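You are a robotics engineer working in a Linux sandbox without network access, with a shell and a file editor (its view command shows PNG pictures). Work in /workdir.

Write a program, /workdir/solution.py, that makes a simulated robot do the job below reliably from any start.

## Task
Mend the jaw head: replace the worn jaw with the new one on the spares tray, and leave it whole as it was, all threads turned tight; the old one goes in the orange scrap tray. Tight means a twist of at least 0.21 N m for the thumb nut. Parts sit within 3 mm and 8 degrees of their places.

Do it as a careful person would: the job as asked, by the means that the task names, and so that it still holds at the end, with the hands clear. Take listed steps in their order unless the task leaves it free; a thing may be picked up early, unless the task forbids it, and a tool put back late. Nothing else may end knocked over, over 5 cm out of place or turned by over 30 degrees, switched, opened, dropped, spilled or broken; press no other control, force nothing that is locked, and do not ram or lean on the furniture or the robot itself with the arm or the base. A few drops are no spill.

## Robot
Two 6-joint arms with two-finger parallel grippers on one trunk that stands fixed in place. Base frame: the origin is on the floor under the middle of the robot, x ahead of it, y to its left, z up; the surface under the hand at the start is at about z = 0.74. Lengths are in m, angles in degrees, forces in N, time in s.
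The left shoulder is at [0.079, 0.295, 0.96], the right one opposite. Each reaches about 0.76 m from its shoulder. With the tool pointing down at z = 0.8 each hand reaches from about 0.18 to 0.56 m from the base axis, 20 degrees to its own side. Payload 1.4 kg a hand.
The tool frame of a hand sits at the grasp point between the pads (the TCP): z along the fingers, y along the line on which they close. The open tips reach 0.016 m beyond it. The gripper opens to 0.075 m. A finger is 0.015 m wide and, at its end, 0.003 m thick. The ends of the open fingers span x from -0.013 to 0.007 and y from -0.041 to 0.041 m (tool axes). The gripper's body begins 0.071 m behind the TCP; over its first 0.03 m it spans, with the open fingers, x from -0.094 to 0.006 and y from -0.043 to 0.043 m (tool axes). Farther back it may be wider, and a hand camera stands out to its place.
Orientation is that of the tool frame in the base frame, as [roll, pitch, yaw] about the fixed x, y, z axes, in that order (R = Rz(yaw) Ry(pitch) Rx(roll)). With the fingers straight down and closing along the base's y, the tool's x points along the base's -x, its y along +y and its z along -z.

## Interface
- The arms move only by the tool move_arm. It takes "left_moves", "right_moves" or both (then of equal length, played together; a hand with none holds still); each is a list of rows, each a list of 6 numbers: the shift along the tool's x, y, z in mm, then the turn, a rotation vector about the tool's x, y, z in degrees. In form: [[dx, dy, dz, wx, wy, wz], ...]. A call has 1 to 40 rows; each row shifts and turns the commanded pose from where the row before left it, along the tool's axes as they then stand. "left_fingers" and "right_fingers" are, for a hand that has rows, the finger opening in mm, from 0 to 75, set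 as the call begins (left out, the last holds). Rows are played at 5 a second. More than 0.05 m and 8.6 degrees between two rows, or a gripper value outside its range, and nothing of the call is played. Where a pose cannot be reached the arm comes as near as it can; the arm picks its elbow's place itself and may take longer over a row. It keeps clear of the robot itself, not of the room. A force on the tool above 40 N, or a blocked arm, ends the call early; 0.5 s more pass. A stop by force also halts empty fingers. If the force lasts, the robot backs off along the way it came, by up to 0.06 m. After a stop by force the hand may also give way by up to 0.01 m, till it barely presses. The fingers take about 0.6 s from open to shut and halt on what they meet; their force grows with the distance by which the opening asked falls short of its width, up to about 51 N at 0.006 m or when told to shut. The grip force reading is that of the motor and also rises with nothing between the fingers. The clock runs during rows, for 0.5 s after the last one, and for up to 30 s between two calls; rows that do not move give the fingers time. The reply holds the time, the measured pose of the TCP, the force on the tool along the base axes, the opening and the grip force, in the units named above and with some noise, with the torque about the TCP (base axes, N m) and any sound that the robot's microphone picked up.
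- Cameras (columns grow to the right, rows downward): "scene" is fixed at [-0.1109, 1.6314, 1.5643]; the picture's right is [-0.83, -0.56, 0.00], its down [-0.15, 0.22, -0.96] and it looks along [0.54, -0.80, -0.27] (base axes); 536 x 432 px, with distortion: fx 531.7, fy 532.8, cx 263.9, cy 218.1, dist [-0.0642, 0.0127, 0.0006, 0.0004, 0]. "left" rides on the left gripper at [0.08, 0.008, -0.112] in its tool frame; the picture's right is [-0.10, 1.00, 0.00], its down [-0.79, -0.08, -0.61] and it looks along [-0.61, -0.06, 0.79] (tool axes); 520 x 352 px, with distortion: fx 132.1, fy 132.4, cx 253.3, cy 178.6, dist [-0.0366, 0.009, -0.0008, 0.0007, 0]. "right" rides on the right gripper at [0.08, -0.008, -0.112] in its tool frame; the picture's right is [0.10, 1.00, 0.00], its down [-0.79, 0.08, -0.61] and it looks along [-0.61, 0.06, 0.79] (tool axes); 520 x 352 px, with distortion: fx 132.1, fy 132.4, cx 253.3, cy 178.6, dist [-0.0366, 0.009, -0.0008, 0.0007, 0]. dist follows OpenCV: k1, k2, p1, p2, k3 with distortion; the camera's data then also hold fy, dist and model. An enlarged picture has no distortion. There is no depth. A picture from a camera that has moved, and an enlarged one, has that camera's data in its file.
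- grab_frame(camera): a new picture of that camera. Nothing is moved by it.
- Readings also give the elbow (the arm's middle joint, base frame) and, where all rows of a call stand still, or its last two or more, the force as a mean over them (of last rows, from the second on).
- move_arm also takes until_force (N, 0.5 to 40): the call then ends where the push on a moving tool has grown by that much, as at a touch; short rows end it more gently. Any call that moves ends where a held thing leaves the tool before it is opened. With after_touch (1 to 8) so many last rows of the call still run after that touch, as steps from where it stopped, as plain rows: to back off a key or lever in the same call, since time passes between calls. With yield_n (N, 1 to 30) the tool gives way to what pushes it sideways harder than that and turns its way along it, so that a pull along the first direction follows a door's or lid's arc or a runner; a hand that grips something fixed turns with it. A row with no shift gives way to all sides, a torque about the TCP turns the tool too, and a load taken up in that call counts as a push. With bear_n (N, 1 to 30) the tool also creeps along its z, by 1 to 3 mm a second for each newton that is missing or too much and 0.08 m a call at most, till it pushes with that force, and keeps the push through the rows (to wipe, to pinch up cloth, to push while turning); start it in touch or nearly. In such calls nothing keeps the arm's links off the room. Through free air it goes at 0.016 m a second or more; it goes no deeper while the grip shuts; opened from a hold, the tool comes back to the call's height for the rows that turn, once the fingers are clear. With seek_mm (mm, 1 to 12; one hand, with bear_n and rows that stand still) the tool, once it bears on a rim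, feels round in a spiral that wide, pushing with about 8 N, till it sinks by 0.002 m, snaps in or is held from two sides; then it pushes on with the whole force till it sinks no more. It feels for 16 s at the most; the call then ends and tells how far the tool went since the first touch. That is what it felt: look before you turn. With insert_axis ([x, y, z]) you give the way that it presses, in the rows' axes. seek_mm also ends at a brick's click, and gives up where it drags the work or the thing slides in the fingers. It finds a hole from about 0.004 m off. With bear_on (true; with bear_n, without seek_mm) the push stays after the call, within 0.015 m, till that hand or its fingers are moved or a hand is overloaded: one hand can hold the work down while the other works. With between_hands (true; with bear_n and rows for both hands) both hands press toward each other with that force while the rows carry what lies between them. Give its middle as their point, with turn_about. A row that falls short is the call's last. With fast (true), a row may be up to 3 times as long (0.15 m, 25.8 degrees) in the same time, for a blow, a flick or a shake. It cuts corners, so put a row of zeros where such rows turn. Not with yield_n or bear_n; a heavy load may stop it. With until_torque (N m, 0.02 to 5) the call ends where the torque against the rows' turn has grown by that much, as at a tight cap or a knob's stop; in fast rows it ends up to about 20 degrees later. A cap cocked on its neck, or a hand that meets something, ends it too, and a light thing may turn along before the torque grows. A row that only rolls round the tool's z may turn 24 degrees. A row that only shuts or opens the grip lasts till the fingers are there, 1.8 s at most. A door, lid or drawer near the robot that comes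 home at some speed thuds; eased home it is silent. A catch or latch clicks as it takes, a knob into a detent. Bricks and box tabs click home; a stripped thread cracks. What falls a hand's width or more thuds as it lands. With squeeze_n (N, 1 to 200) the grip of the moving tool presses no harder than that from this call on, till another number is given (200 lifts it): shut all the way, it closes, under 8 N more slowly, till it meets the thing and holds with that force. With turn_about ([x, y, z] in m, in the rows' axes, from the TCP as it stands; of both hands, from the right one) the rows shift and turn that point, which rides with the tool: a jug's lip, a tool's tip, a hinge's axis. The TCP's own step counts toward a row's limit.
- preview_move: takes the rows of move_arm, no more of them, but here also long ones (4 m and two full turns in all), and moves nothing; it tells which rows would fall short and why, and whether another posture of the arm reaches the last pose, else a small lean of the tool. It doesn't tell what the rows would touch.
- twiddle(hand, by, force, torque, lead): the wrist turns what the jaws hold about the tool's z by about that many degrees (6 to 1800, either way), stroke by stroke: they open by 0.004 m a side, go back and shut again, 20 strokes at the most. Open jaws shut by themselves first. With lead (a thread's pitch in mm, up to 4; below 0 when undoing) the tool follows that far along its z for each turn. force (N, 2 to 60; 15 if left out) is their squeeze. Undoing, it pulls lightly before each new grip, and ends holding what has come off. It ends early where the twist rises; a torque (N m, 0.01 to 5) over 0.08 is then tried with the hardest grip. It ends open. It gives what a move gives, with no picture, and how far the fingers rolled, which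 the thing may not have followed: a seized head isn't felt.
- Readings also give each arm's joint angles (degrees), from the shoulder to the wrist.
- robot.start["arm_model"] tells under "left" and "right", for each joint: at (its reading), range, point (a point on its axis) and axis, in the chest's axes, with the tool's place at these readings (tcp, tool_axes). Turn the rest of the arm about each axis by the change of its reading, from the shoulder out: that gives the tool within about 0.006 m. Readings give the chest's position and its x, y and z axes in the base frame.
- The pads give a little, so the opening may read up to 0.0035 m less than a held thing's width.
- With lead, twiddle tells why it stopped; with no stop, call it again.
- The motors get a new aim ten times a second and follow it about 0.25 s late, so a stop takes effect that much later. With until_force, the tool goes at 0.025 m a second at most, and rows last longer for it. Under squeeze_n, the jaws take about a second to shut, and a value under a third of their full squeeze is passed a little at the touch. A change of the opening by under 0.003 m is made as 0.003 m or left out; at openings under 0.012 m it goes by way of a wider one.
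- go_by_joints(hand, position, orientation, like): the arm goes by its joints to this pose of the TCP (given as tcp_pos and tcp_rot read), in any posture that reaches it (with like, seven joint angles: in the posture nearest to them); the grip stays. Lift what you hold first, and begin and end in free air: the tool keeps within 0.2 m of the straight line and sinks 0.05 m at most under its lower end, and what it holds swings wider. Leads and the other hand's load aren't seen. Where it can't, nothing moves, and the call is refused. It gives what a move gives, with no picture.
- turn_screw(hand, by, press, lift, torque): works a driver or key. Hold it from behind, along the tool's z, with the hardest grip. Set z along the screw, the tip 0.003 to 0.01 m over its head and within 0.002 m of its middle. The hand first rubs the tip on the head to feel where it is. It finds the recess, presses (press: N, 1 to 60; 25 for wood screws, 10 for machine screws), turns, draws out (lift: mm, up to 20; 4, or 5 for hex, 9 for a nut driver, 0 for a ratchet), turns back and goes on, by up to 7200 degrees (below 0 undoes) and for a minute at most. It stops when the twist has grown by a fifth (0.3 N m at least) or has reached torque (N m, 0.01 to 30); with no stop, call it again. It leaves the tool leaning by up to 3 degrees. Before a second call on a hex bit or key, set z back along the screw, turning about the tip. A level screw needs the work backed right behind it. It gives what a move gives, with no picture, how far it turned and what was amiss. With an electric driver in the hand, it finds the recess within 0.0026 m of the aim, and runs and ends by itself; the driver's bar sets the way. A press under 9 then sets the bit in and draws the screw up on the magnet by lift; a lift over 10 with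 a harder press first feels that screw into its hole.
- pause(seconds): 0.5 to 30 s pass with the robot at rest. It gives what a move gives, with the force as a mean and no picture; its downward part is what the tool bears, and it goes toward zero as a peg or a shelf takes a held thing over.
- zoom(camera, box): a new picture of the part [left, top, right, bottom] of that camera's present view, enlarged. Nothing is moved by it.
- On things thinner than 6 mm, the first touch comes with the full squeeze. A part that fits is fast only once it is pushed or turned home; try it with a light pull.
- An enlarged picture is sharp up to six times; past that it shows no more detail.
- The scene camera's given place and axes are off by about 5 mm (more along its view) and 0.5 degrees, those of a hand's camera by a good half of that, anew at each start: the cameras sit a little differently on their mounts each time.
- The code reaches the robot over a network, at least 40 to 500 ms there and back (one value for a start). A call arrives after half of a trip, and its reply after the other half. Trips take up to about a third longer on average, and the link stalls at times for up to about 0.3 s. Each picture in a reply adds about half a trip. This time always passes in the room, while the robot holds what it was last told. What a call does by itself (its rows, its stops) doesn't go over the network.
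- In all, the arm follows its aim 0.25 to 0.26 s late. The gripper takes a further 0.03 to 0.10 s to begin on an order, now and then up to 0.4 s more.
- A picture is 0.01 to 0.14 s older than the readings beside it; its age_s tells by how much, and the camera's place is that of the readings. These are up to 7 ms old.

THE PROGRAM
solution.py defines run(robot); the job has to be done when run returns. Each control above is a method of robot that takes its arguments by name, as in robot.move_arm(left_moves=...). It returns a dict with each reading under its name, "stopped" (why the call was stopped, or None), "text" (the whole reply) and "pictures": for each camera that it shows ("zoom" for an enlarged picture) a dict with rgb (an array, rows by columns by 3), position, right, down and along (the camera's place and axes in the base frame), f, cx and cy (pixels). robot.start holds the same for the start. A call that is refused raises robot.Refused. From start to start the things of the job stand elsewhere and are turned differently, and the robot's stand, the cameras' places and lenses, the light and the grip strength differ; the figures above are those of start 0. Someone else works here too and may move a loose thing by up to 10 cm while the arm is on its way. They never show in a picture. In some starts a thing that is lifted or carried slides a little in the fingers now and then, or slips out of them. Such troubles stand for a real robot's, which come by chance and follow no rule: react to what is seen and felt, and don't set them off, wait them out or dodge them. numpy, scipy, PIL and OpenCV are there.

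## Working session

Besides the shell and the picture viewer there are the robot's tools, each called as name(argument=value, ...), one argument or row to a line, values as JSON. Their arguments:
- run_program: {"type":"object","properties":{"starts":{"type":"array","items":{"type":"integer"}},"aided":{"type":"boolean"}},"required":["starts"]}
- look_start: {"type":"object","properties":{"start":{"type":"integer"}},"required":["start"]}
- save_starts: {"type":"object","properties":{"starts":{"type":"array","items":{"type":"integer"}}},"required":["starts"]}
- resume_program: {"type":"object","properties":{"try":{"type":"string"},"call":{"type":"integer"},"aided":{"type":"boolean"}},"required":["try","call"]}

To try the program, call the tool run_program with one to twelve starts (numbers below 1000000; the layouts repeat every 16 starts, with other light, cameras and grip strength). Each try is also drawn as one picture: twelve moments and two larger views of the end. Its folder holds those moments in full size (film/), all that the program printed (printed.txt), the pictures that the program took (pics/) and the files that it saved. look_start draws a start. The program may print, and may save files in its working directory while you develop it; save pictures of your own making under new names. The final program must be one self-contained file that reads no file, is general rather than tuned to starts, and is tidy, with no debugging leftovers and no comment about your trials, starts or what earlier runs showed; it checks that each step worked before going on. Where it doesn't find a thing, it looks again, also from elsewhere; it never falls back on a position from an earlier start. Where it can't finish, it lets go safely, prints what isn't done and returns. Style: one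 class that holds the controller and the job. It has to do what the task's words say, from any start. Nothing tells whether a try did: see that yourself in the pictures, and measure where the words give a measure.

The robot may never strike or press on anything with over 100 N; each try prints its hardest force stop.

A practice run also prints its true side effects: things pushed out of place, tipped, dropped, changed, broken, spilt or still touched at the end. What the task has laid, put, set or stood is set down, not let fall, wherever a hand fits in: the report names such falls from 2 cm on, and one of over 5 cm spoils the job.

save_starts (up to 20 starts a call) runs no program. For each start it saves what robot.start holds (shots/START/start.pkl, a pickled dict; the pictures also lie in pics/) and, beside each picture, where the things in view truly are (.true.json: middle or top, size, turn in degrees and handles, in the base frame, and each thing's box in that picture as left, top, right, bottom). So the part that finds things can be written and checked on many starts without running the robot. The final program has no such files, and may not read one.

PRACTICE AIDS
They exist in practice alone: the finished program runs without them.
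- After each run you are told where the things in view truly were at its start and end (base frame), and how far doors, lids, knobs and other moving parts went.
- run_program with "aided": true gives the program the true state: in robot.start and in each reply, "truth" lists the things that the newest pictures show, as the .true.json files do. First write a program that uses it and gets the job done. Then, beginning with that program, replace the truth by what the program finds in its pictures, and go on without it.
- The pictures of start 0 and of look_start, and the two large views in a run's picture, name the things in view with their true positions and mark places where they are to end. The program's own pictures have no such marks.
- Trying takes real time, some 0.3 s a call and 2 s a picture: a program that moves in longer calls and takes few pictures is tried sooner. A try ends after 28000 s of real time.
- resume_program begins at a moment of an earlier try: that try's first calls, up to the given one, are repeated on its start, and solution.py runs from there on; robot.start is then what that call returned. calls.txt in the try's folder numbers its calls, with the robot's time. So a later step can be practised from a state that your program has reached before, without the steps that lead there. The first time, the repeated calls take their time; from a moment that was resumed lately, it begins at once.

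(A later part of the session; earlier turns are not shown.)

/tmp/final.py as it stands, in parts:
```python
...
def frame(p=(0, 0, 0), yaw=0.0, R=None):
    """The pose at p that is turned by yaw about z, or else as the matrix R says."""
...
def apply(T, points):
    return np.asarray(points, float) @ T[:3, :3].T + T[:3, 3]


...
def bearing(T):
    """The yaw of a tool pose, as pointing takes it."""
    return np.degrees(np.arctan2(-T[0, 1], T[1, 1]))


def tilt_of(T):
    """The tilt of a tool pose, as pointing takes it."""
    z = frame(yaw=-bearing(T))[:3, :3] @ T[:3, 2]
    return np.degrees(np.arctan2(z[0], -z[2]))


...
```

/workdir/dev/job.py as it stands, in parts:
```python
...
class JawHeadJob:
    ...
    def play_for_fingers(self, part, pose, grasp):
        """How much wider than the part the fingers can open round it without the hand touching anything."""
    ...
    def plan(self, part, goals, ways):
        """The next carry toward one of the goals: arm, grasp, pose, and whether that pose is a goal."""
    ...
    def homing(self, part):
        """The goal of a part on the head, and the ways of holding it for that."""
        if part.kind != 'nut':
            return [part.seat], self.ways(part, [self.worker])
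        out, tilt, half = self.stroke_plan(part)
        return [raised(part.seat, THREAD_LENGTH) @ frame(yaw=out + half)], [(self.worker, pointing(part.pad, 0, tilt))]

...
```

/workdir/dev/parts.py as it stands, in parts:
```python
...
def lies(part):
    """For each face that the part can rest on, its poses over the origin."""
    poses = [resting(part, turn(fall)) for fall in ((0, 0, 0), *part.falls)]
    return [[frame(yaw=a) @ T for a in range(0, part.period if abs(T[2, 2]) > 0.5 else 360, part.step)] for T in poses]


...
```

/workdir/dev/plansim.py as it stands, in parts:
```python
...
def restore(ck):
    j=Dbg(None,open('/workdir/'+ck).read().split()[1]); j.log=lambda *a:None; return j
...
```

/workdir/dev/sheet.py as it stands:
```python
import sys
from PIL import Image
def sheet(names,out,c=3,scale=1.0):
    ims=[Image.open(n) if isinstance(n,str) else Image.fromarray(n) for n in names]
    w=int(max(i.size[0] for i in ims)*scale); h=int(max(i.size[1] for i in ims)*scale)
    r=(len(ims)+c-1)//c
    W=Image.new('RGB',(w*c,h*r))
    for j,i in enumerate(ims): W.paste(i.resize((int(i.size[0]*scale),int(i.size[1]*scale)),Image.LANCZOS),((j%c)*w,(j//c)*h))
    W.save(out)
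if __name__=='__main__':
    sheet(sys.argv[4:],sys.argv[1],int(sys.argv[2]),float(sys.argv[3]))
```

run_program(
  starts=[1012,1013,1014,1015,1016,1017,1018,1019,1024,1025,1026,1027],
)

```text
start 1012: the program ran to its end; ended at 2088 s after 753 calls; force stops 0; side effects: none; picture: runs/030_start1012/film.png
truly, at the start (base frame, m): jaw middle [0.504, 0.251, 0.781], turned 135.0 degrees; jaw middle [0.477, -0.076, 0.765], turned -21.0 degrees; cam ring middle [0.508, 0.23, 0.812], turned -90.0 degrees; funnel bridge middle [0.525, 0.23, 0.82], turned -90.0 degrees; thumb nut middle [0.525, 0.3, 0.82], turned -90.0 degrees; thumb nut middle [0.525, 0.16, 0.82], turned -90.0 degrees; worn jaw middle [0.504, 0.209, 0.781], turned -135.0 degrees; orange scrap tray top [0.64, -0.07, 0.744], turned -90.0 degrees; spares tray middle [0.481, -0.077, 0.748], turned -111.0 degrees; scrap tray middle [0.64, -0.07, 0.755], turned -90.0 degrees
truly, at the end (base frame, m): jaw middle [0.546, 0.209, 0.781], turned -45.0 degrees; jaw middle [0.504, 0.251, 0.781], turned 135.0 degrees; jaw middle [0.504, 0.208, 0.781], turned -135.0 degrees; cam ring middle [0.509, 0.23, 0.812], turned -90.0 degrees; funnel bridge middle [0.526, 0.23, 0.82], turned -90.0 degrees; thumb nut middle [0.525, 0.3, 0.82], turned 11.0 degrees; thumb nut middle [0.525, 0.16, 0.82], turned -41.0 degrees; worn jaw middle [0.643, -0.076, 0.765], turned -157.0 degrees; orange scrap tray top [0.64, -0.07, 0.744], turned -90.0 degrees; spares tray middle [0.481, -0.078, 0.748], turned -111.0 degrees
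The right thumb nut is tight at 0.34 N m.
The left thumb nut is tight at 0.40 N m.
The right thumb nut is tight at 0.41 N m.
The jaw head is mended.

start 1013: the program ran to its end; ended at 1872 s after 768 calls; force stops 0; side effects: none; picture: runs/030_start1013/film.png
truly, at the start (base frame, m): jaw middle [0.504, 0.151, 0.781], turned 135.0 degrees; jaw middle [0.483, -0.087, 0.765], turned 15.0 degrees; cam ring middle [0.508, 0.13, 0.812], turned -90.0 degrees; funnel bridge middle [0.525, 0.13, 0.82], turned -90.0 degrees; thumb nut middle [0.525, 0.2, 0.82], turned -90.0 degrees; thumb nut middle [0.525, 0.06, 0.82], turned -90.0 degrees; worn jaw middle [0.504, 0.109, 0.781], turned -135.0 degrees; orange scrap tray top [0.64, -0.17, 0.744], turned -90.0 degrees; spares tray middle [0.487, -0.086, 0.748], turned -75.0 degrees
truly, at the end (base frame, m): jaw middle [0.546, 0.108, 0.781], turned -45.0 degrees; jaw middle [0.504, 0.151, 0.781], turned 135.0 degrees; jaw middle [0.504, 0.108, 0.781], turned -136.0 degrees; cam ring middle [0.508, 0.129, 0.812], turned -90.0 degrees; funnel bridge middle [0.526, 0.129, 0.82], turned -90.0 degrees; thumb nut middle [0.525, 0.2, 0.82], turned -41.0 degrees; thumb nut middle [0.525, 0.06, 0.82], turned 1.0 degrees; worn jaw middle [0.638, -0.168, 0.765], turned -166.0 degrees; orange scrap tray top [0.64, -0.17, 0.744], turned -90.0 degrees; spares tray middle [0.487, -0.086, 0.748], turned -75.0 degrees
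The right thumb nut is tight at 0.38 N m.
The left thumb nut is tight at 0.37 N m.
The right thumb nut is tight at 0.34 N m.
The jaw head is mended.

start 1014: the program ran to its end; ended at 1787 s after 732 calls; force stops 0; side effects: none; picture: runs/030_start1014/film.png
truly, at the start (base frame, m): jaw middle [0.504, 0.151, 0.781], turned 135.0 degrees; jaw middle [0.394, -0.192, 0.765], turned 19.0 degrees; cam ring middle [0.508, 0.13, 0.812], turned -90.0 degrees; funnel bridge middle [0.525, 0.13, 0.82], turned -90.0 degrees; thumb nut middle [0.525, 0.2, 0.82], turned -90.0 degrees; thumb nut middle [0.525, 0.06, 0.82], turned -90.0 degrees; worn jaw middle [0.504, 0.109, 0.781], turned -135.0 degrees; spares tray middle [0.397, -0.191, 0.748], turned -71.0 degrees
truly, at the end (base frame, m): jaw middle [0.546, 0.108, 0.781], turned -45.0 degrees; jaw middle [0.504, 0.151, 0.781], turned 135.0 degrees; jaw middle [0.504, 0.108, 0.781], turned -135.0 degrees; cam ring middle [0.508, 0.129, 0.812], turned -90.0 degrees; funnel bridge middle [0.526, 0.129, 0.82], turned -90.0 degrees; thumb nut middle [0.525, 0.2, 0.82], turned 7.0 degrees; thumb nut middle [0.525, 0.06, 0.82], turned 76.0 degrees; worn jaw middle [0.642, -0.168, 0.765], turned -166.0 degrees; orange scrap tray top [0.64, -0.17, 0.744], turned -90.0 degrees; spares tray middle [0.397, -0.191, 0.748], turned -71.0 degrees
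The right thumb nut is tight at 0.35 N m.
The left thumb nut is tight at 0.38 N m.
The right thumb nut is tight at 0.36 N m.
The jaw head is mended.

start 1015: the program ran to its end; ended at 1254 s after 509 calls; force stops 6, the hardest at 44 N; side effects: none; picture: runs/030_start1015/film.png
truly, at the start (base frame, m): jaw middle [0.504, 0.201, 0.781], turned 135.0 degrees; jaw middle [0.462, -0.107, 0.765], turned 16.0 degrees; cam ring middle [0.508, 0.18, 0.812], turned -90.0 degrees; funnel bridge middle [0.525, 0.18, 0.82], turned -90.0 degrees; thumb nut middle [0.525, 0.25, 0.82], turned -90.0 degrees; thumb nut middle [0.525, 0.11, 0.82], turned -90.0 degrees; worn jaw middle [0.504, 0.159, 0.781], turned -135.0 degrees; orange scrap tray top [0.64, -0.12, 0.744], turned -90.0 degrees; spares tray middle [0.465, -0.106, 0.748], turned -74.0 degrees; scrap tray middle [0.64, -0.12, 0.755], turned -90.0 degrees
truly, at the end (base frame, m): jaw middle [0.546, 0.159, 0.781], turned -45.0 degrees; jaw middle [0.504, 0.201, 0.781], turned 135.0 degrees; jaw middle [0.504, 0.159, 0.781], turned -136.0 degrees; cam ring middle [0.509, 0.18, 0.812], turned -90.0 degrees; funnel bridge middle [0.526, 0.179, 0.82], turned -90.0 degrees; thumb nut middle [0.511, 0.36, 0.747], turned -49.0 degrees; thumb nut middle [0.45, 0.22, 0.747], turned -155.0 degrees; worn jaw middle [0.643, -0.124, 0.765], turned -163.0 degrees; orange scrap tray top [0.64, -0.12, 0.744], turned -90.0 degrees; leaflet middle [0.789, 0.242, 0.873], turned -94.0 degrees; spares tray middle [0.465, -0.106, 0.748], turned -74.0 degrees; scrap tray middle [0.64, -0.12, 0.755], turned -90.0 degrees
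Trying to take the right thumb nut off: the right thumb nut slipped out of the fingers.
Trying to screw the right thumb nut on: the left arm was stopped on its way.
Trying to screw the right thumb nut on: the left arm was stopped on its way.
Trying to screw the right thumb nut on: the left arm was stopped on its way.
Trying to screw the right thumb nut on: the right thumb nut cannot be carried from where it lies.
Trying to screw the right thumb nut on: the left arm was stopped on its way.
Trying to screw the right thumb nut on: the left arm was stopped on its way.
Trying to screw the right thumb nut on: the left arm was stopped on its way.
Trying to screw the right thumb nut on: the right thumb nut cannot be carried from where it lies.
Not done: screw the right thumb nut on; screw the left thumb nut on; check that the right thumb nut is still tight; put the worn jaw in the scrap tray; draw the hands clear.

start 1016: the program ran to its end; ended at 1842 s after 775 calls; force stops 0; side effects: none; picture: runs/030_start1016/film.png
truly, at the start (base frame, m): jaw middle [0.504, 0.151, 0.781], turned 135.0 degrees; jaw middle [0.493, -0.149, 0.765], turned -10.0 degrees; cam ring middle [0.508, 0.13, 0.812], turned -90.0 degrees; funnel bridge middle [0.525, 0.13, 0.82], turned -90.0 degrees; thumb nut middle [0.525, 0.2, 0.82], turned -90.0 degrees; thumb nut middle [0.525, 0.06, 0.82], turned -90.0 degrees; orange scrap tray top [0.64, -0.17, 0.744], turned -90.0 degrees; spares tray middle [0.497, -0.149, 0.748], turned -100.0 degrees
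truly, at the end (base frame, m): jaw middle [0.546, 0.109, 0.781], turned -45.0 degrees; jaw middle [0.504, 0.151, 0.781], turned 135.0 degrees; jaw middle [0.504, 0.109, 0.781], turned -136.0 degrees; cam ring middle [0.508, 0.13, 0.812], turned -90.0 degrees; funnel bridge middle [0.526, 0.129, 0.82], turned -90.0 degrees; thumb nut middle [0.525, 0.2, 0.82], turned -41.0 degrees; thumb nut middle [0.525, 0.06, 0.82], turned -2.0 degrees; worn jaw middle [0.634, -0.167, 0.765], turned -167.0 degrees; orange scrap tray top [0.64, -0.17, 0.744], turned -90.0 degrees; spares tray middle [0.497, -0.149, 0.748], turned -100.0 degrees
Trying to screw the right thumb nut on: the right thumb nut slipped out of the fingers.
The right thumb nut is tight at 0.41 N m.
The left thumb nut is tight at 0.38 N m.
The right thumb nut is tight at 0.37 N m.
The jaw head is mended.

start 1017: the program ran to its end; ended at 2175 s after 812 calls; force stops 0; side effects: none; picture: runs/030_start1017/film.png
truly, at the start (base frame, m): jaw middle [0.452, -0.198, 0.765], turned -30.0 degrees; cam ring middle [0.508, 0.13, 0.812], turned -90.0 degrees; funnel bridge middle [0.525, 0.13, 0.82], turned -90.0 degrees; thumb nut middle [0.525, 0.2, 0.82], turned -90.0 degrees; thumb nut middle [0.525, 0.06, 0.82], turned -90.0 degrees; worn jaw middle [0.504, 0.109, 0.781], turned -135.0 degrees; orange scrap tray top [0.64, -0.17, 0.744], turned -90.0 degrees; spares tray middle [0.455, -0.2, 0.748], turned -120.0 degrees
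truly, at the end (base frame, m): jaw middle [0.546, 0.109, 0.781], turned -45.0 degrees; jaw middle [0.504, 0.151, 0.781], turned 135.0 degrees; jaw middle [0.504, 0.108, 0.781], turned -136.0 degrees; cam ring middle [0.508, 0.129, 0.812], turned -89.0 degrees; funnel bridge middle [0.525, 0.129, 0.82], turned -90.0 degrees; thumb nut middle [0.525, 0.2, 0.82], turned 27.0 degrees; thumb nut middle [0.525, 0.06, 0.82], turned 11.0 degrees; worn jaw middle [0.638, -0.171, 0.765], turned -167.0 degrees; orange scrap tray top [0.64, -0.17, 0.744], turned -90.0 degrees; spares tray middle [0.455, -0.2, 0.748], turned -120.0 degrees
Trying to take the right thumb nut off: the right thumb nut slipped out of the fingers.
Trying to take the left thumb nut off: the left thumb nut slipped out of the fingers.
Trying to put the new jaw in: the new jaw slipped out of the fingers.
The right thumb nut is tight at 0.45 N m.
The left thumb nut is tight at 0.36 N m.
The right thumb nut is tight at 0.37 N m.
The jaw head is mended.

start 1018: the program ran to its end; ended at 2023 s after 825 calls; force stops 0; side effects: none; picture: runs/030_start1018/film.png
truly, at the start (base frame, m): jaw middle [0.504, 0.151, 0.781], turned 135.0 degrees; jaw middle [0.444, -0.112, 0.765], turned -5.0 degrees; cam ring middle [0.508, 0.13, 0.812], turned -90.0 degrees; funnel bridge middle [0.525, 0.13, 0.82], turned -90.0 degrees; thumb nut middle [0.525, 0.2, 0.82], turned -90.0 degrees; thumb nut middle [0.525, 0.06, 0.82], turned -90.0 degrees; orange scrap tray top [0.64, -0.17, 0.744], turned -90.0 degrees; spares tray middle [0.448, -0.112, 0.748], turned -95.0 degrees
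truly, at the end (base frame, m): jaw middle [0.546, 0.109, 0.781], turned -45.0 degrees; jaw middle [0.504, 0.151, 0.781], turned 135.0 degrees; jaw middle [0.504, 0.108, 0.781], turned -136.0 degrees; cam ring middle [0.508, 0.13, 0.812], turned -90.0 degrees; funnel bridge middle [0.526, 0.131, 0.82], turned -90.0 degrees; thumb nut middle [0.525, 0.2, 0.82], turned -43.0 degrees; thumb nut middle [0.525, 0.06, 0.82], turned 9.0 degrees; worn jaw middle [0.643, -0.17, 0.765], turned -168.0 degrees; orange scrap tray top [0.64, -0.17, 0.744], turned -90.0 degrees; spares tray middle [0.448, -0.112, 0.748], turned -95.0 degrees
The right thumb nut is tight at 0.36 N m.
The left thumb nut is tight at 0.40 N m.
The right thumb nut is tight at 0.36 N m.
The jaw head is mended.

start 1019: the program ran to its end; ended at 2216 s after 803 calls; force stops 0; side effects: none; picture: runs/030_start1019/film.png
truly, at the start (base frame, m): jaw middle [0.504, 0.201, 0.781], turned 135.0 degrees; jaw middle [0.491, -0.105, 0.765], turned 1.0 degrees; cam ring middle [0.508, 0.18, 0.812], turned -90.0 degrees; funnel bridge middle [0.525, 0.18, 0.82], turned -90.0 degrees; thumb nut middle [0.525, 0.25, 0.82], turned -90.0 degrees; thumb nut middle [0.525, 0.11, 0.82], turned -90.0 degrees; orange scrap tray top [0.64, -0.12, 0.744], turned -90.0 degrees; spares tray middle [0.495, -0.105, 0.748], turned -89.0 degrees; scrap tray middle [0.64, -0.12, 0.755], turned -90.0 degrees
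truly, at the end (base frame, m): jaw middle [0.546, 0.158, 0.781], turned -45.0 degrees; jaw middle [0.504, 0.201, 0.781], turned 135.0 degrees; jaw middle [0.504, 0.159, 0.781], turned -136.0 degrees; cam ring middle [0.509, 0.18, 0.812], turned -90.0 degrees; funnel bridge middle [0.526, 0.181, 0.82], turned -90.0 degrees; thumb nut middle [0.525, 0.25, 0.82], turned -45.0 degrees; thumb nut middle [0.525, 0.11, 0.82], turned 69.0 degrees; worn jaw middle [0.641, -0.118, 0.765], turned -161.0 degrees; orange scrap tray top [0.64, -0.12, 0.744], turned -90.0 degrees; spares tray middle [0.495, -0.105, 0.748], turned -89.0 degrees
The right thumb nut is tight at 0.34 N m.
The left thumb nut is tight at 0.41 N m.
The right thumb nut is tight at 0.39 N m.
The jaw head is mended.

start 1024: the program ran to its end; ended at 1844 s after 713 calls; force stops 0; side effects: none; picture: runs/030_start1024/film.png
truly, at the start (base frame, m): jaw middle [0.504, 0.201, 0.781], turned 135.0 degrees; jaw middle [0.466, -0.165, 0.765], turned -14.0 degrees; cam ring middle [0.508, 0.18, 0.812], turned -90.0 degrees; funnel bridge middle [0.525, 0.18, 0.82], turned -90.0 degrees; thumb nut middle [0.525, 0.25, 0.82], turned -90.0 degrees; thumb nut middle [0.525, 0.11, 0.82], turned -90.0 degrees; worn jaw middle [0.504, 0.159, 0.781], turned -135.0 degrees; orange scrap tray top [0.64, -0.12, 0.744], turned -90.0 degrees; spares tray middle [0.47, -0.166, 0.748], turned -104.0 degrees
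truly, at the end (base frame, m): jaw middle [0.546, 0.158, 0.781], turned -45.0 degrees; jaw middle [0.504, 0.201, 0.781], turned 135.0 degrees; jaw middle [0.504, 0.158, 0.781], turned -136.0 degrees; cam ring middle [0.508, 0.179, 0.812], turned -90.0 degrees; funnel bridge middle [0.526, 0.18, 0.82], turned -90.0 degrees; thumb nut middle [0.525, 0.25, 0.82], turned -2.0 degrees; thumb nut middle [0.525, 0.11, 0.82], turned -19.0 degrees; worn jaw middle [0.633, -0.12, 0.765], turned -137.0 degrees; orange scrap tray top [0.64, -0.12, 0.744], turned -90.0 degrees; spares tray middle [0.47, -0.166, 0.748], turned -104.0 degrees
Trying to put the new jaw in: the new jaw slipped out of the fingers.
The right thumb nut is tight at 0.41 N m.
The left thumb nut is tight at 0.39 N m.
The right thumb nut is tight at 0.34 N m.
The jaw head is mended.

start 1025: the program ran to its end; ended at 1873 s after 721 calls; force stops 0; side effects: none; picture: runs/030_start1025/film.png
truly, at the start (base frame, m): jaw middle [0.504, 0.151, 0.781], turned 135.0 degrees; jaw middle [0.41, -0.182, 0.765], turned 36.0 degrees; cam ring middle [0.508, 0.13, 0.812], turned -90.0 degrees; funnel bridge middle [0.525, 0.13, 0.82], turned -90.0 degrees; thumb nut middle [0.525, 0.2, 0.82], turned -90.0 degrees; thumb nut middle [0.525, 0.06, 0.82], turned -90.0 degrees; worn jaw middle [0.504, 0.109, 0.781], turned -135.0 degrees; orange scrap tray top [0.64, -0.17, 0.744], turned -90.0 degrees; spares tray middle [0.413, -0.18, 0.748], turned -54.0 degrees
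truly, at the end (base frame, m): jaw middle [0.546, 0.109, 0.781], turned -45.0 degrees; jaw middle [0.504, 0.151, 0.781], turned 135.0 degrees; jaw middle [0.504, 0.108, 0.781], turned -136.0 degrees; cam ring middle [0.508, 0.129, 0.812], turned -90.0 degrees; funnel bridge middle [0.525, 0.129, 0.82], turned -90.0 degrees; thumb nut middle [0.525, 0.2, 0.82], turned 7.0 degrees; thumb nut middle [0.525, 0.06, 0.82], turned 75.0 degrees; worn jaw middle [0.637, -0.172, 0.765], turned -168.0 degrees; orange scrap tray top [0.64, -0.17, 0.744], turned -90.0 degrees; spares tray middle [0.413, -0.18, 0.748], turned -54.0 degrees
The right thumb nut is tight at 0.41 N m.
The left thumb nut is tight at 0.35 N m.
The right thumb nut is tight at 0.36 N m.
The jaw head is mended.

start 1026: the program ran to its end; ended at 4307 s after 1512 calls; force stops 0; side effects: jawhead nut on the floor; picture: runs/030_start1026/film.png
truly, at the start (base frame, m): jaw middle [0.504, 0.151, 0.781], turned 135.0 degrees; jaw middle [0.489, -0.11, 0.765], turned -17.0 degrees; cam ring middle [0.508, 0.13, 0.812], turned -90.0 degrees; funnel bridge middle [0.525, 0.13, 0.82], turned -90.0 degrees; thumb nut middle [0.525, 0.2, 0.82], turned -90.0 degrees; thumb nut middle [0.525, 0.06, 0.82], turned -90.0 degrees; worn jaw middle [0.504, 0.109, 0.781], turned -135.0 degrees; orange scrap tray top [0.64, -0.17, 0.744], turned -90.0 degrees; spares tray middle [0.493, -0.111, 0.748], turned -107.0 degrees
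truly, at the end (base frame, m): jaw middle [0.546, 0.109, 0.781], turned -45.0 degrees; jaw middle [0.504, 0.151, 0.781], turned 135.0 degrees; jaw middle [0.504, 0.108, 0.781], turned -136.0 degrees; cam ring middle [0.508, 0.13, 0.812], turned -90.0 degrees; funnel bridge middle [0.526, 0.13, 0.82], turned -90.0 degrees; thumb nut middle [0.525, 0.06, 0.82], turned 80.0 degrees; worn jaw middle [0.635, -0.168, 0.765], turned -166.0 degrees; orange scrap tray top [0.64, -0.17, 0.744], turned -90.0 degrees; carton middle [0.84, 0.53, 0.795], turned -94.0 degrees; leaflet middle [0.803, 0.166, 0.873], turned -96.0 degrees; spares tray middle [0.493, -0.111, 0.748], turned -107.0 degrees
Trying to put the new jaw in: the new jaw slipped out of the fingers.
Trying to put the new jaw in: the new jaw slipped out of the fingers.
Trying to put the new jaw in: the new jaw does not come to stand there.
The right thumb nut is tight at 0.40 N m.
Trying to screw the left thumb nut on: the left thumb nut slipped out of the fingers.
Trying to screw the left thumb nut on: the left thumb nut was not found.
Trying to screw the left thumb nut on: the left thumb nut was not found.
Trying to screw the left thumb nut on: the left thumb nut was not found.
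Trying to screw the left thumb nut on: the left thumb nut cannot be carried from where it lies.
Trying to screw the left thumb nut on: the left thumb nut was not found.
Trying to screw the left thumb nut on: the left thumb nut was not found.
Trying to screw the left thumb nut on: the left thumb nut was not found.
Not done: screw the left thumb nut on; check that the right thumb nut is still tight; put the worn jaw in the scrap tray; draw the hands clear.

start 1027: the program ran to its end; ended at 1887 s after 789 calls; force stops 0; side effects: none; picture: runs/030_start1027/film.png
truly, at the start (base frame, m): jaw middle [0.534, -0.179, 0.781], turned 90.0 degrees; jaw middle [0.285, -0.349, 0.765], turned -10.0 degrees; cam ring middle [0.522, -0.196, 0.812], turned -135.0 degrees; funnel bridge middle [0.534, -0.209, 0.82], turned -135.0 degrees; thumb nut middle [0.583, -0.159, 0.82], turned -135.0 degrees; thumb nut middle [0.484, -0.258, 0.82], turned -135.0 degrees; worn jaw middle [0.504, -0.209, 0.781], turned -180.0 degrees; orange scrap tray top [0.403, -0.502, 0.744], turned -135.0 degrees; spares tray middle [0.289, -0.35, 0.748], turned -100.0 degrees; scrap tray middle [0.403, -0.502, 0.755], turned -135.0 degrees
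truly, at the end (base frame, m): jaw middle [0.534, -0.239, 0.781], turned -90.0 degrees; jaw middle [0.534, -0.178, 0.781], turned 91.0 degrees; jaw middle [0.505, -0.208, 0.781], turned 180.0 degrees; cam ring middle [0.523, -0.196, 0.812], turned -136.0 degrees; funnel bridge middle [0.535, -0.208, 0.82], turned -135.0 degrees; thumb nut middle [0.583, -0.159, 0.82], turned -88.0 degrees; thumb nut middle [0.484, -0.258, 0.82], turned -4.0 degrees; worn jaw middle [0.404, -0.504, 0.765], turned 149.0 degrees; orange scrap tray top [0.403, -0.502, 0.744], turned -135.0 degrees; spares tray middle [0.289, -0.35, 0.748], turned -100.0 degrees; scrap tray middle [0.403, -0.502, 0.755], turned -135.0 degrees; leaflet middle [0.711, -0.357, 0.873], turned -127.0 degrees
Trying to take the cam ring off: the cam ring slipped out of the fingers.
The right thumb nut is tight at 0.37 N m.
The left thumb nut is tight at 0.43 N m.
The right thumb nut is tight at 0.38 N m.
The jaw head is mended.
```

```bash
cd /workdir; cat runs/030_start1015/printed.txt | head -20; head -3 runs/030_start1015/calls.txt; awk '$2+0>1020' runs/030_start1015/calls.txt | cut -c1-140 | head -70
```

```text
Trying to take the right thumb nut off: the right thumb nut slipped out of the fingers.
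Trying to screw the right thumb nut on: the left arm was stopped on its way.
Trying to screw the right thumb nut on: the left arm was stopped on its way.
Trying to screw the right thumb nut on: the left arm was stopped on its way.
Trying to screw the right thumb nut on: the right thumb nut cannot be carried from where it lies.
Trying to screw the right thumb nut on: the left arm was stopped on its way.
Trying to screw the right thumb nut on: the left arm was stopped on its way.
Trying to screw the right thumb nut on: the left arm was stopped on its way.
Trying to screw the right thumb nut on: the right thumb nut cannot be carried from where it lies.
Not done: screw the right thumb nut on; screw the left thumb nut on; check that the right thumb nut is still tight; put the worn jaw in the scrap tray; draw the hands clear.
1 1.6 s move_arm
2 3.7 s move_arm
3 3.8 s grab_frame
421 1021.0 s move_arm
422 1021.0 s zoom
423 1021.2 s zoom
424 1025.8 s move_arm
425 1025.8 s zoom
426 1026.0 s zoom
427 1034.6 s move_arm
428 1035.4 s move_arm
429 1035.4 s zoom
430 1035.6 s zoom
431 1036.6 s move_arm
432 1038.1 s move_arm
433 1043.3 s move_arm
434 1043.4 s zoom
435 1043.5 s zoom
436 1051.2 s move_arm
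437 1051.2 s zoom
438 1056.7 s move_arm
439 1056.7 s zoom
440 1061.5 s move_arm
441 1061.6 s zoom
442 1066.4 s move_arm
443 1066.5 s zoom
444 1067.7 s move_arm
445 1073.7 s move_arm
446 1078.7 s move_arm
447 1078.8 s zoom
448 1084.0 s move_arm
449 1084.0 s zoom
450 1088.9 s move_arm
451 1088.9 s zoom
452 1093.7 s move_arm
453 1093.8 s zoom
454 1098.6 s move_arm
455 1098.7 s zoom
456 1099.7 s move_arm
457 1105.5 s move_arm
458 1110.3 s move_arm
459 1110.3 s zoom
460 1115.7 s move_arm
461 1115.7 s zoom
462 1120.6 s move_arm
463 1120.6 s zoom
464 1125.4 s move_arm
465 1125.5 s zoom
466 1130.3 s move_arm
467 1130.4 s zoom
468 1131.5 s move_arm
469 1137.2 s move_arm
470 1143.3 s move_arm
471 1150.5 s move_arm
472 1150.6 s grab_frame
473 1150.7 s zoom
474 1152.4 s zoom
475 1158.4 s move_arm
476 1158.5 s zoom
477 1165.5 s move_arm
478 1165.5 s zoom
479 1171.1 s move_arm
480 1171.2 s zoom
481 1176.0 s move_arm
482 1176.1 s zoom
483 1180.9 s move_arm
484 1181.0 s zoom
485 1182.5 s move_arm
486 1188.7 s move_arm
487 1193.5 s move_arm
488 1193.5 s zoom
489 1198.8 s move_arm
490 1198.8 s zoom
```

View /workdir/runs/030_start1015/film.png

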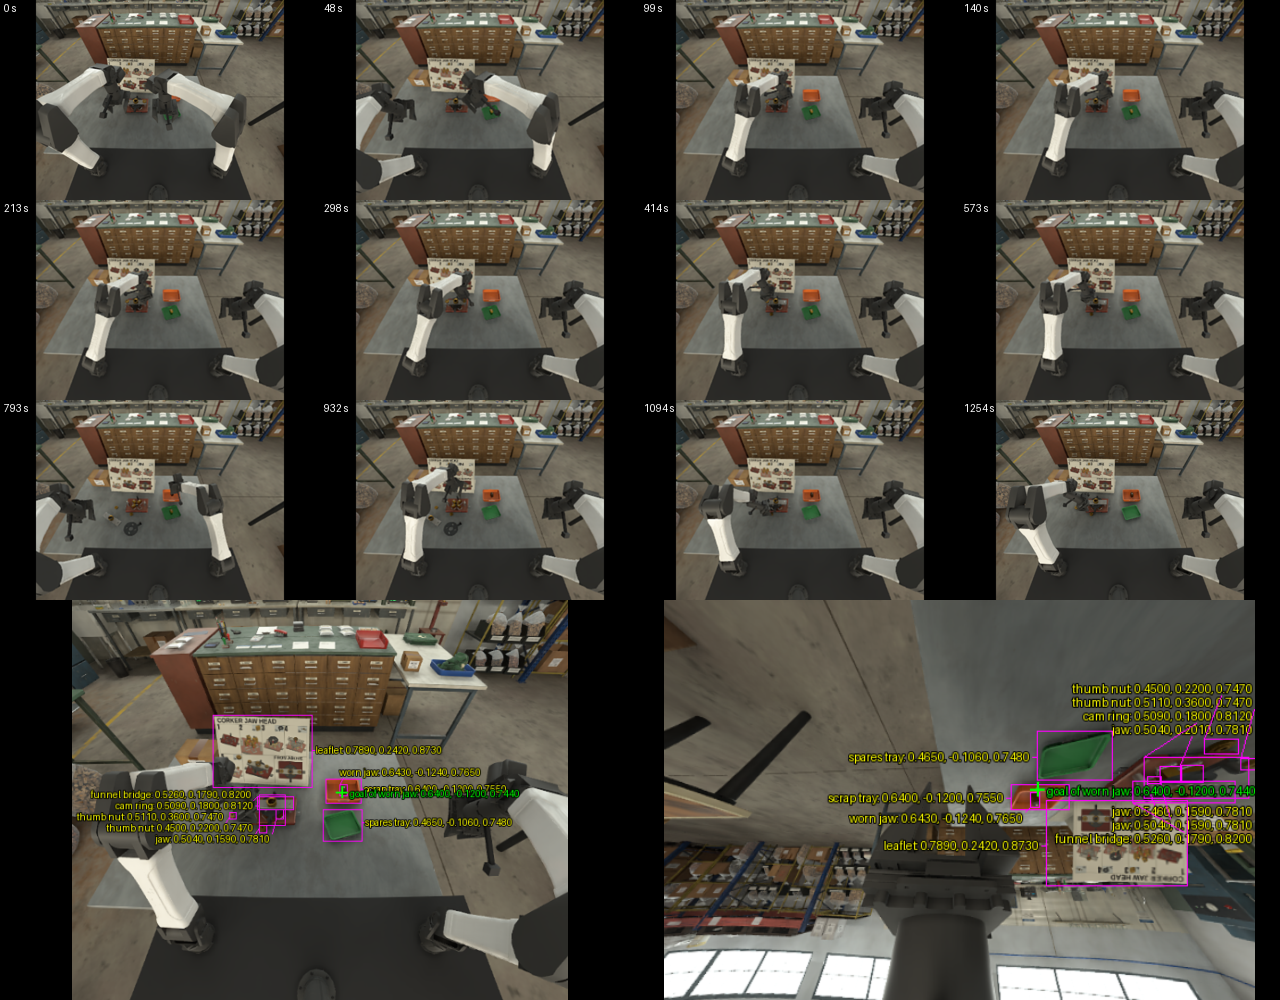

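```bash
cd /workdir; p=runs/030_start1015/pics; ls $p/*.png | xargs -n1 basename | sort -n | tail -42 | tr '\n' ' '; f=($(ls $p/*_zoom.png | sort -t/ -k4 -n | tail -30)); python3 dev/sheet.py /tmp/s.png 3 0.9 ${f[@]:0:9}; echo; echo ${f[@]:0:9} | xargs -n1 basename | tr '\n' ' '
```

```text
469_zoom.png 471_zoom.png 472_zoom.png 474_zoom.png 475_zoom.png 477_zoom.png 478_zoom.png 482_zoom.png 483_zoom.png 487_zoom.png 488_zoom.png 490_zoom.png 492_zoom.png 494_zoom.png 496_zoom.png 500_zoom.png 502_zoom.png 504_zoom.png 507_zoom.png 509_zoom.png 513_zoom.png 515_zoom.png 517_zoom.png 519_zoom.png 521_zoom.png 526_left.png 527_zoom.png 528_zoom.png 531_zoom.png 533_zoom.png 535_zoom.png 537_zoom.png 539_zoom.png 543_zoom.png 545_zoom.png 547_zoom.png 549_zoom.png 554_zoom.png 556_zoom.png 558_zoom.png 560_zoom.png 562_zoom.png 
490_zoom.png 492_zoom.png 494_zoom.png 496_zoom.png 500_zoom.png 502_zoom.png 504_zoom.png 507_zoom.png 509_zoom.png 
```

View /tmp/s.png

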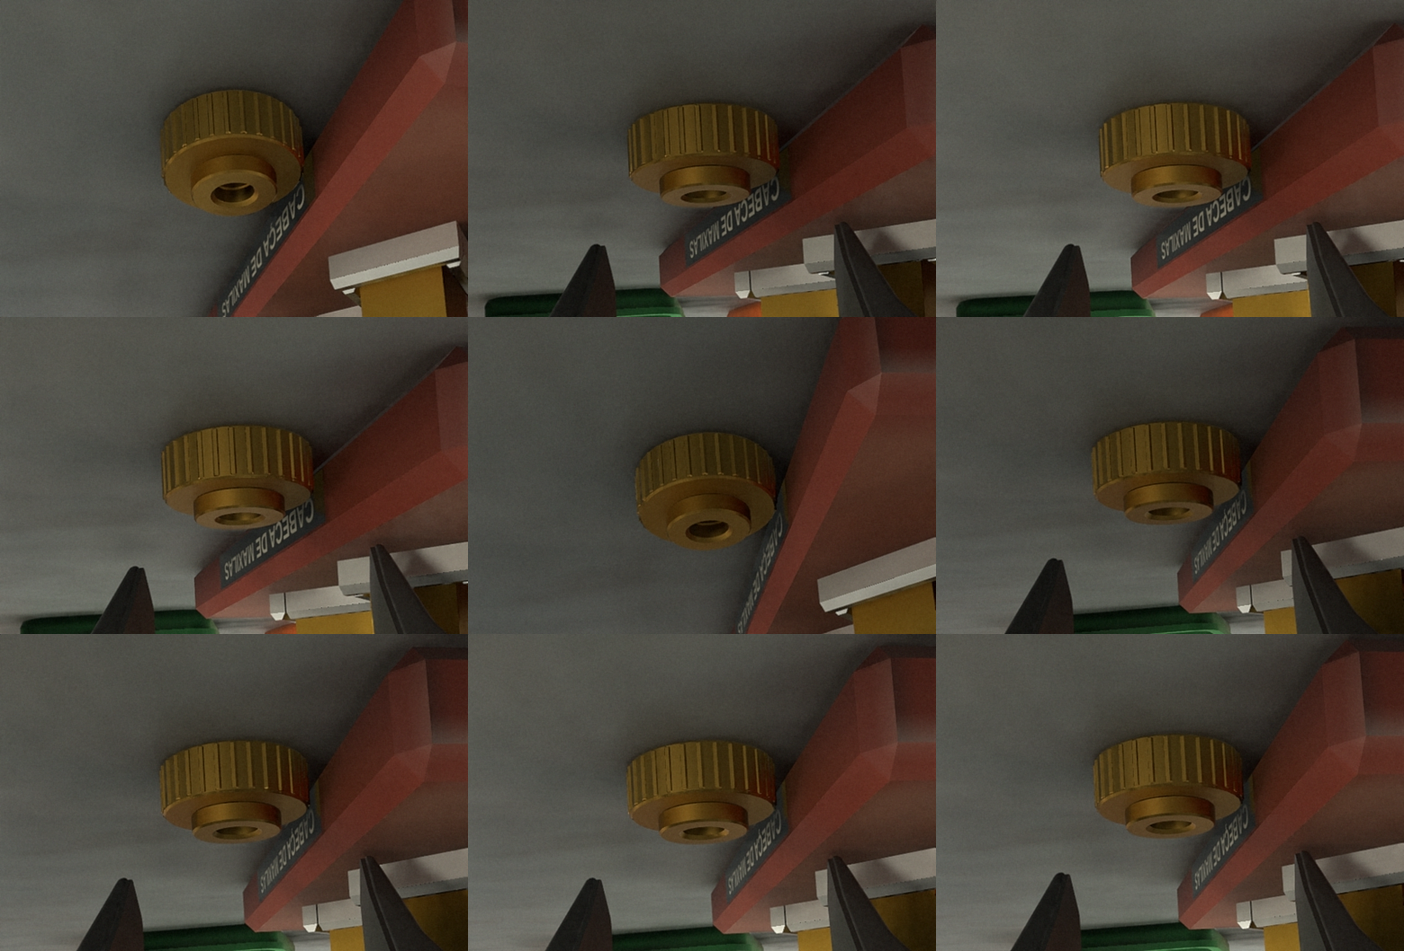

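View /workdir/runs/030_start1026/film.png

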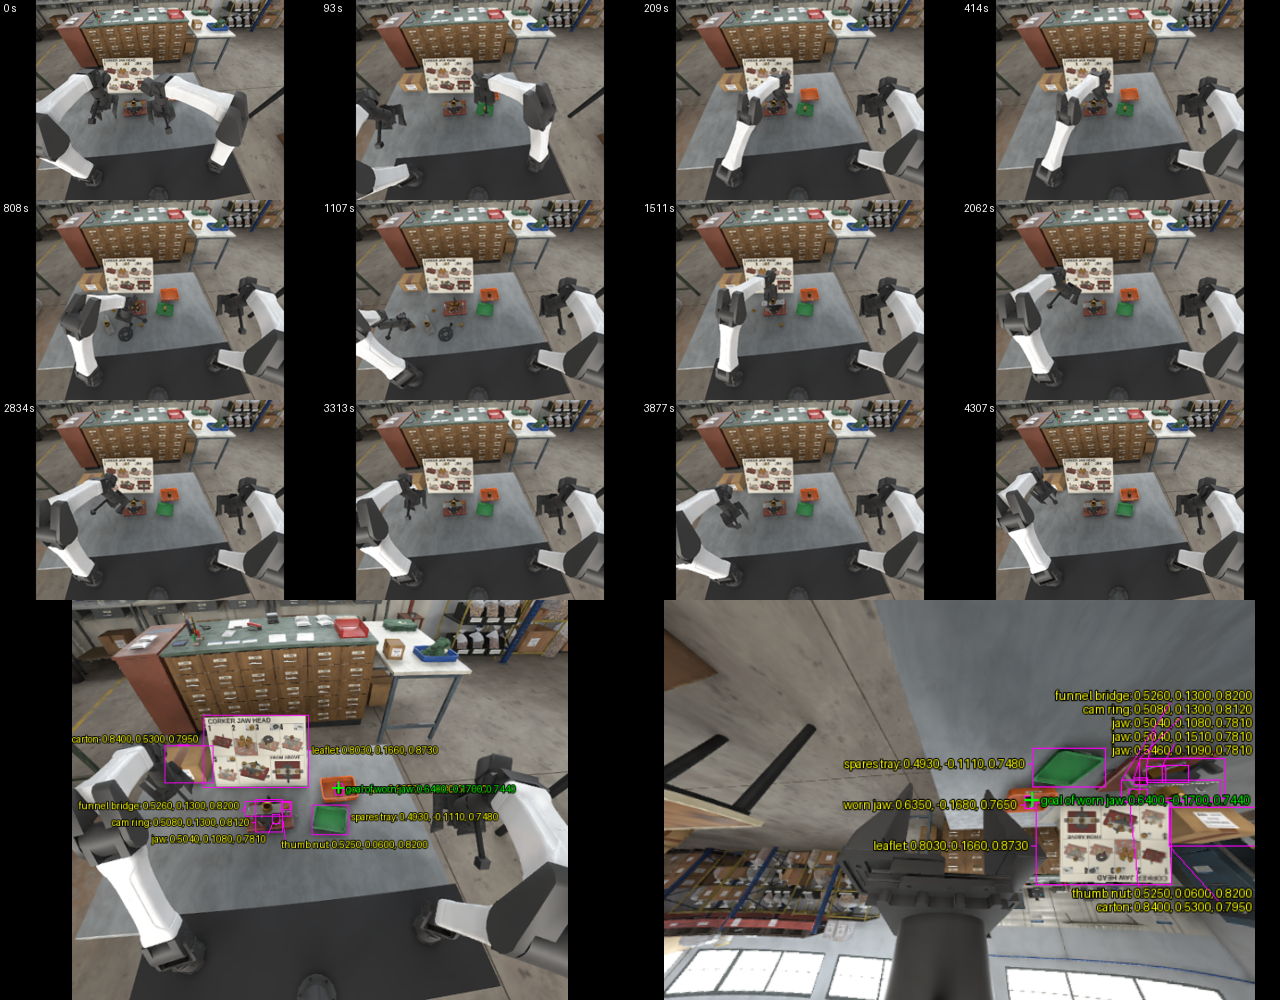

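```bash
cd /workdir; cat dev/plansim.py; cat dev/build.py; ls runs/029_start2007/ck_1*; cat > /tmp/g.py <<'EOF'
import sys; sys.path.insert(0,'/workdir/dev')
from plansim import *
j=restore('/workdir/runs/029_start2007/ck_11.txt'); nut=j.nuts[0]
nut.pose=frame([-75,40,0])@lies(nut)[1][0]
arm,g,pose,last=j.plan(nut,*j.homing(nut)); T=nut.pose@g
print(arm.side,'bearing',round(bearing(T)),'tilt',round(tilt_of(T)),'play',j.play_for_fingers(nut,nut.pose,g))
w=30+j.play_for_fingers(nut,nut.pose,g)
print('tips',apply(T,[[1,w/2+1,16],[1,-w/2-1,16]]).round(1))
EOF
python3 /tmp/g.py
```

```text
"""offline check of the planner on a checkpoint before step 2"""
import sys,os; sys.path.insert(0,'/workdir/dev'); os.chdir('/tmp')
from tools import *
import job, base64, zlib, time
exec(open('/workdir/dev/dbg.py').read())
def restore(ck):
    j=Dbg(None,open('/workdir/'+ck).read().split()[1]); j.log=lambda *a:None; return j
def carry(j,part,goals,ways,quiet=False):
    t=time.time(); arm,grasp,pose,last=j.plan(part,goals,ways)
    if not quiet: print(' ',part.name,arm.side,'yaw',round(bearing(grasp)),'tilt',round(tilt_of(grasp)),'world',round(tilt_of(part.pose@grasp)),'to',twist(pose)[[0,1,5]].round(),'lean',round(lean(pose)),'base',apply(j.head,pose[:3,3])[:2].round(),last,'room',round(j.room(arm,part,part.pose,grasp)),'t',round(time.time()-t,1))
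    return arm,grasp,pose,last
def fetch(j,part,goals,ways,quiet=False):
    for k in range(7):
        arm,grasp,pose,last=carry(j,part,goals,ways,quiet); j.active=arm
        if last: return k
        part.pose=resting(part,levelled(pose,part.middle)); part.pose[:2,3]+=apply(pose,part.middle)[:2]
    raise RuntimeError('loop')
def strip(j,quiet=False):
    W=j.worker; j.worn=j.jaws[2]; j.new.seat=j.worn.seat
    for part in (*j.nuts,j.bridge,j.ring):
        if part.kind=='nut':
            out_,tilt,half=j.stroke_plan(part); part.pose=frame(part.pose[:3,3],out_+half); grasp=pointing([0,0,11.5],0,tilt)
        else: _,grasp,_,_=carry(j,part,*j.homing(part),quiet)
        W.grip=inv(grasp); W.held=part; j.tool=lambda a:part.pose@grasp; part.seated=False; t=time.time(); part.pose=j.spot_aside(W,part); W.held=None
        if not quiet: print('   aside',part.name,twist(part.pose)[[0,1,5]].round(),'base',apply(j.head,part.pose[:3,3])[:2].round(),round(time.time()-t,1))
def sim(ck, out):
    j=restore(ck); strip(j)
    _,_,j.worn.pose,_=carry(j,j.worn,j.scrap_places(),j.ways(j.worn,j.arms)); j.worn.seated=False
    fetch(j,j.new,*j.homing(j.new))
    img=Image.fromarray(cv2.resize((j.bare[::-1,::-1]*120).astype(np.uint8),None,fx=3,fy=3,interpolation=cv2.INTER_NEAREST)).convert('RGB'); dr=ImageDraw.Draw(img)
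    px=lambda P:[((450-y)*.6,(450-x)*.6) for x,y,*_ in P]
    dr.point(px(BASE['edges'][:,:3]),fill='red')
    for p in j.things_but(None): dr.point(px(points_of(p,p.pose)),fill='cyan')
    dr.line(px(apply(inv(j.head),[[130,-500,0],[130,500,0]])),fill='red')
    for a in j.arms: (u,v),=px([apply(inv(j.head),a.points[0])]); dr.ellipse([u-5,v-5,u+5,v+5],fill='red')
    out.append(img); j.new.pose=j.new.seat
    for part in (j.ring,j.bridge,*j.nuts): fetch(j,part,*j.homing(part)); part.pose=part.seat
    fetch(j,j.worn,j.scrap_places(),j.ways(j.worn,j.arms))
if __name__=='__main__':
    out=[]
    for ck in sys.argv[1:]:
        print('==',ck)
        try: sim(ck,out)
        except RuntimeError as e: print('FAIL',e)
    sheet(out,4)
import sys,re
def body(f): return re.sub(r'^from (vis|parts|job) import \*\n','',open('/workdir/dev/'+f).read(),flags=re.M)
blob='None'; first=0
if len(sys.argv)>2:
    n,b=open(sys.argv[2]).read().split(); blob=repr(b); print('resume at call',n)
    m=re.search(r'ck_(\d+)',sys.argv[2]); first=int(m.group(1)) if m else 0
src=body('vis.py')+body('parts.py')+body('job.py')+'\n'+body('dbg.py')+'\nBLOB = '+blob+'\nFIRST = %d\n'%first+open(sys.argv[1]).read()
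open('/workdir/solution.py','w').write(src); compile(src,'solution.py','exec')
runs/029_start2007/ck_1.txt
runs/029_start2007/ck_10.txt
runs/029_start2007/ck_11.txt
runs/029_start2007/ck_12.txt
runs/029_start2007/ck_13.txt
runs/029_start2007/ck_14.txt
runs/029_start2007/ck_15.txt
runs/029_start2007/ck_16.txtTraceback (most recent call last):
  File "/tmp/g.py", line 3, in <module>
    j=restore('/workdir/runs/029_start2007/ck_11.txt'); nut=j.nuts[0]
  File "/workdir/dev/plansim.py", line 7, in restore
    j=Dbg(None,open('/workdir/'+ck).read().split()[1]); j.log=lambda *a:None; return j
               ~~~~^^^^^^^^^^^^^^^^
FileNotFoundError: [Errno 2] No such file or directory: '/workdir//workdir/runs/029_start2007/ck_11.txt'
```

save_starts(
  starts=[1015],
)

```text
shots/1015: start.pkl, pics/000_scene.true.json, pics/000_right.true.json, pics/000_left.true.json
```

```bash
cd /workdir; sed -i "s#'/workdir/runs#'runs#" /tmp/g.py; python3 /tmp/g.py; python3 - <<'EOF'
import sys,glob; sys.path.insert(0,'/workdir/dev')
from plansim import *
S=[]
for f in glob.glob('/workdir/runs/029*/ck_*.txt'):
    j=restore(f[9:]); S+=[a.sag for a in j.arms]
S=np.abs(np.array(S)); print(len(S),np.percentile(S,[50,95,100],axis=0))
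EOF
```

```text
left bearing -70 tilt 45 play 18
tips [[-50.1  44.6   5.8]
 [-97.   27.5   5.8]]
404 [[0.32 0.25 0.24 0.04 0.05 0.05]
 [1.27 0.77 1.07 0.13 0.18 0.64]
 [4.74 2.63 2.11 0.21 0.26 1.39]]
```

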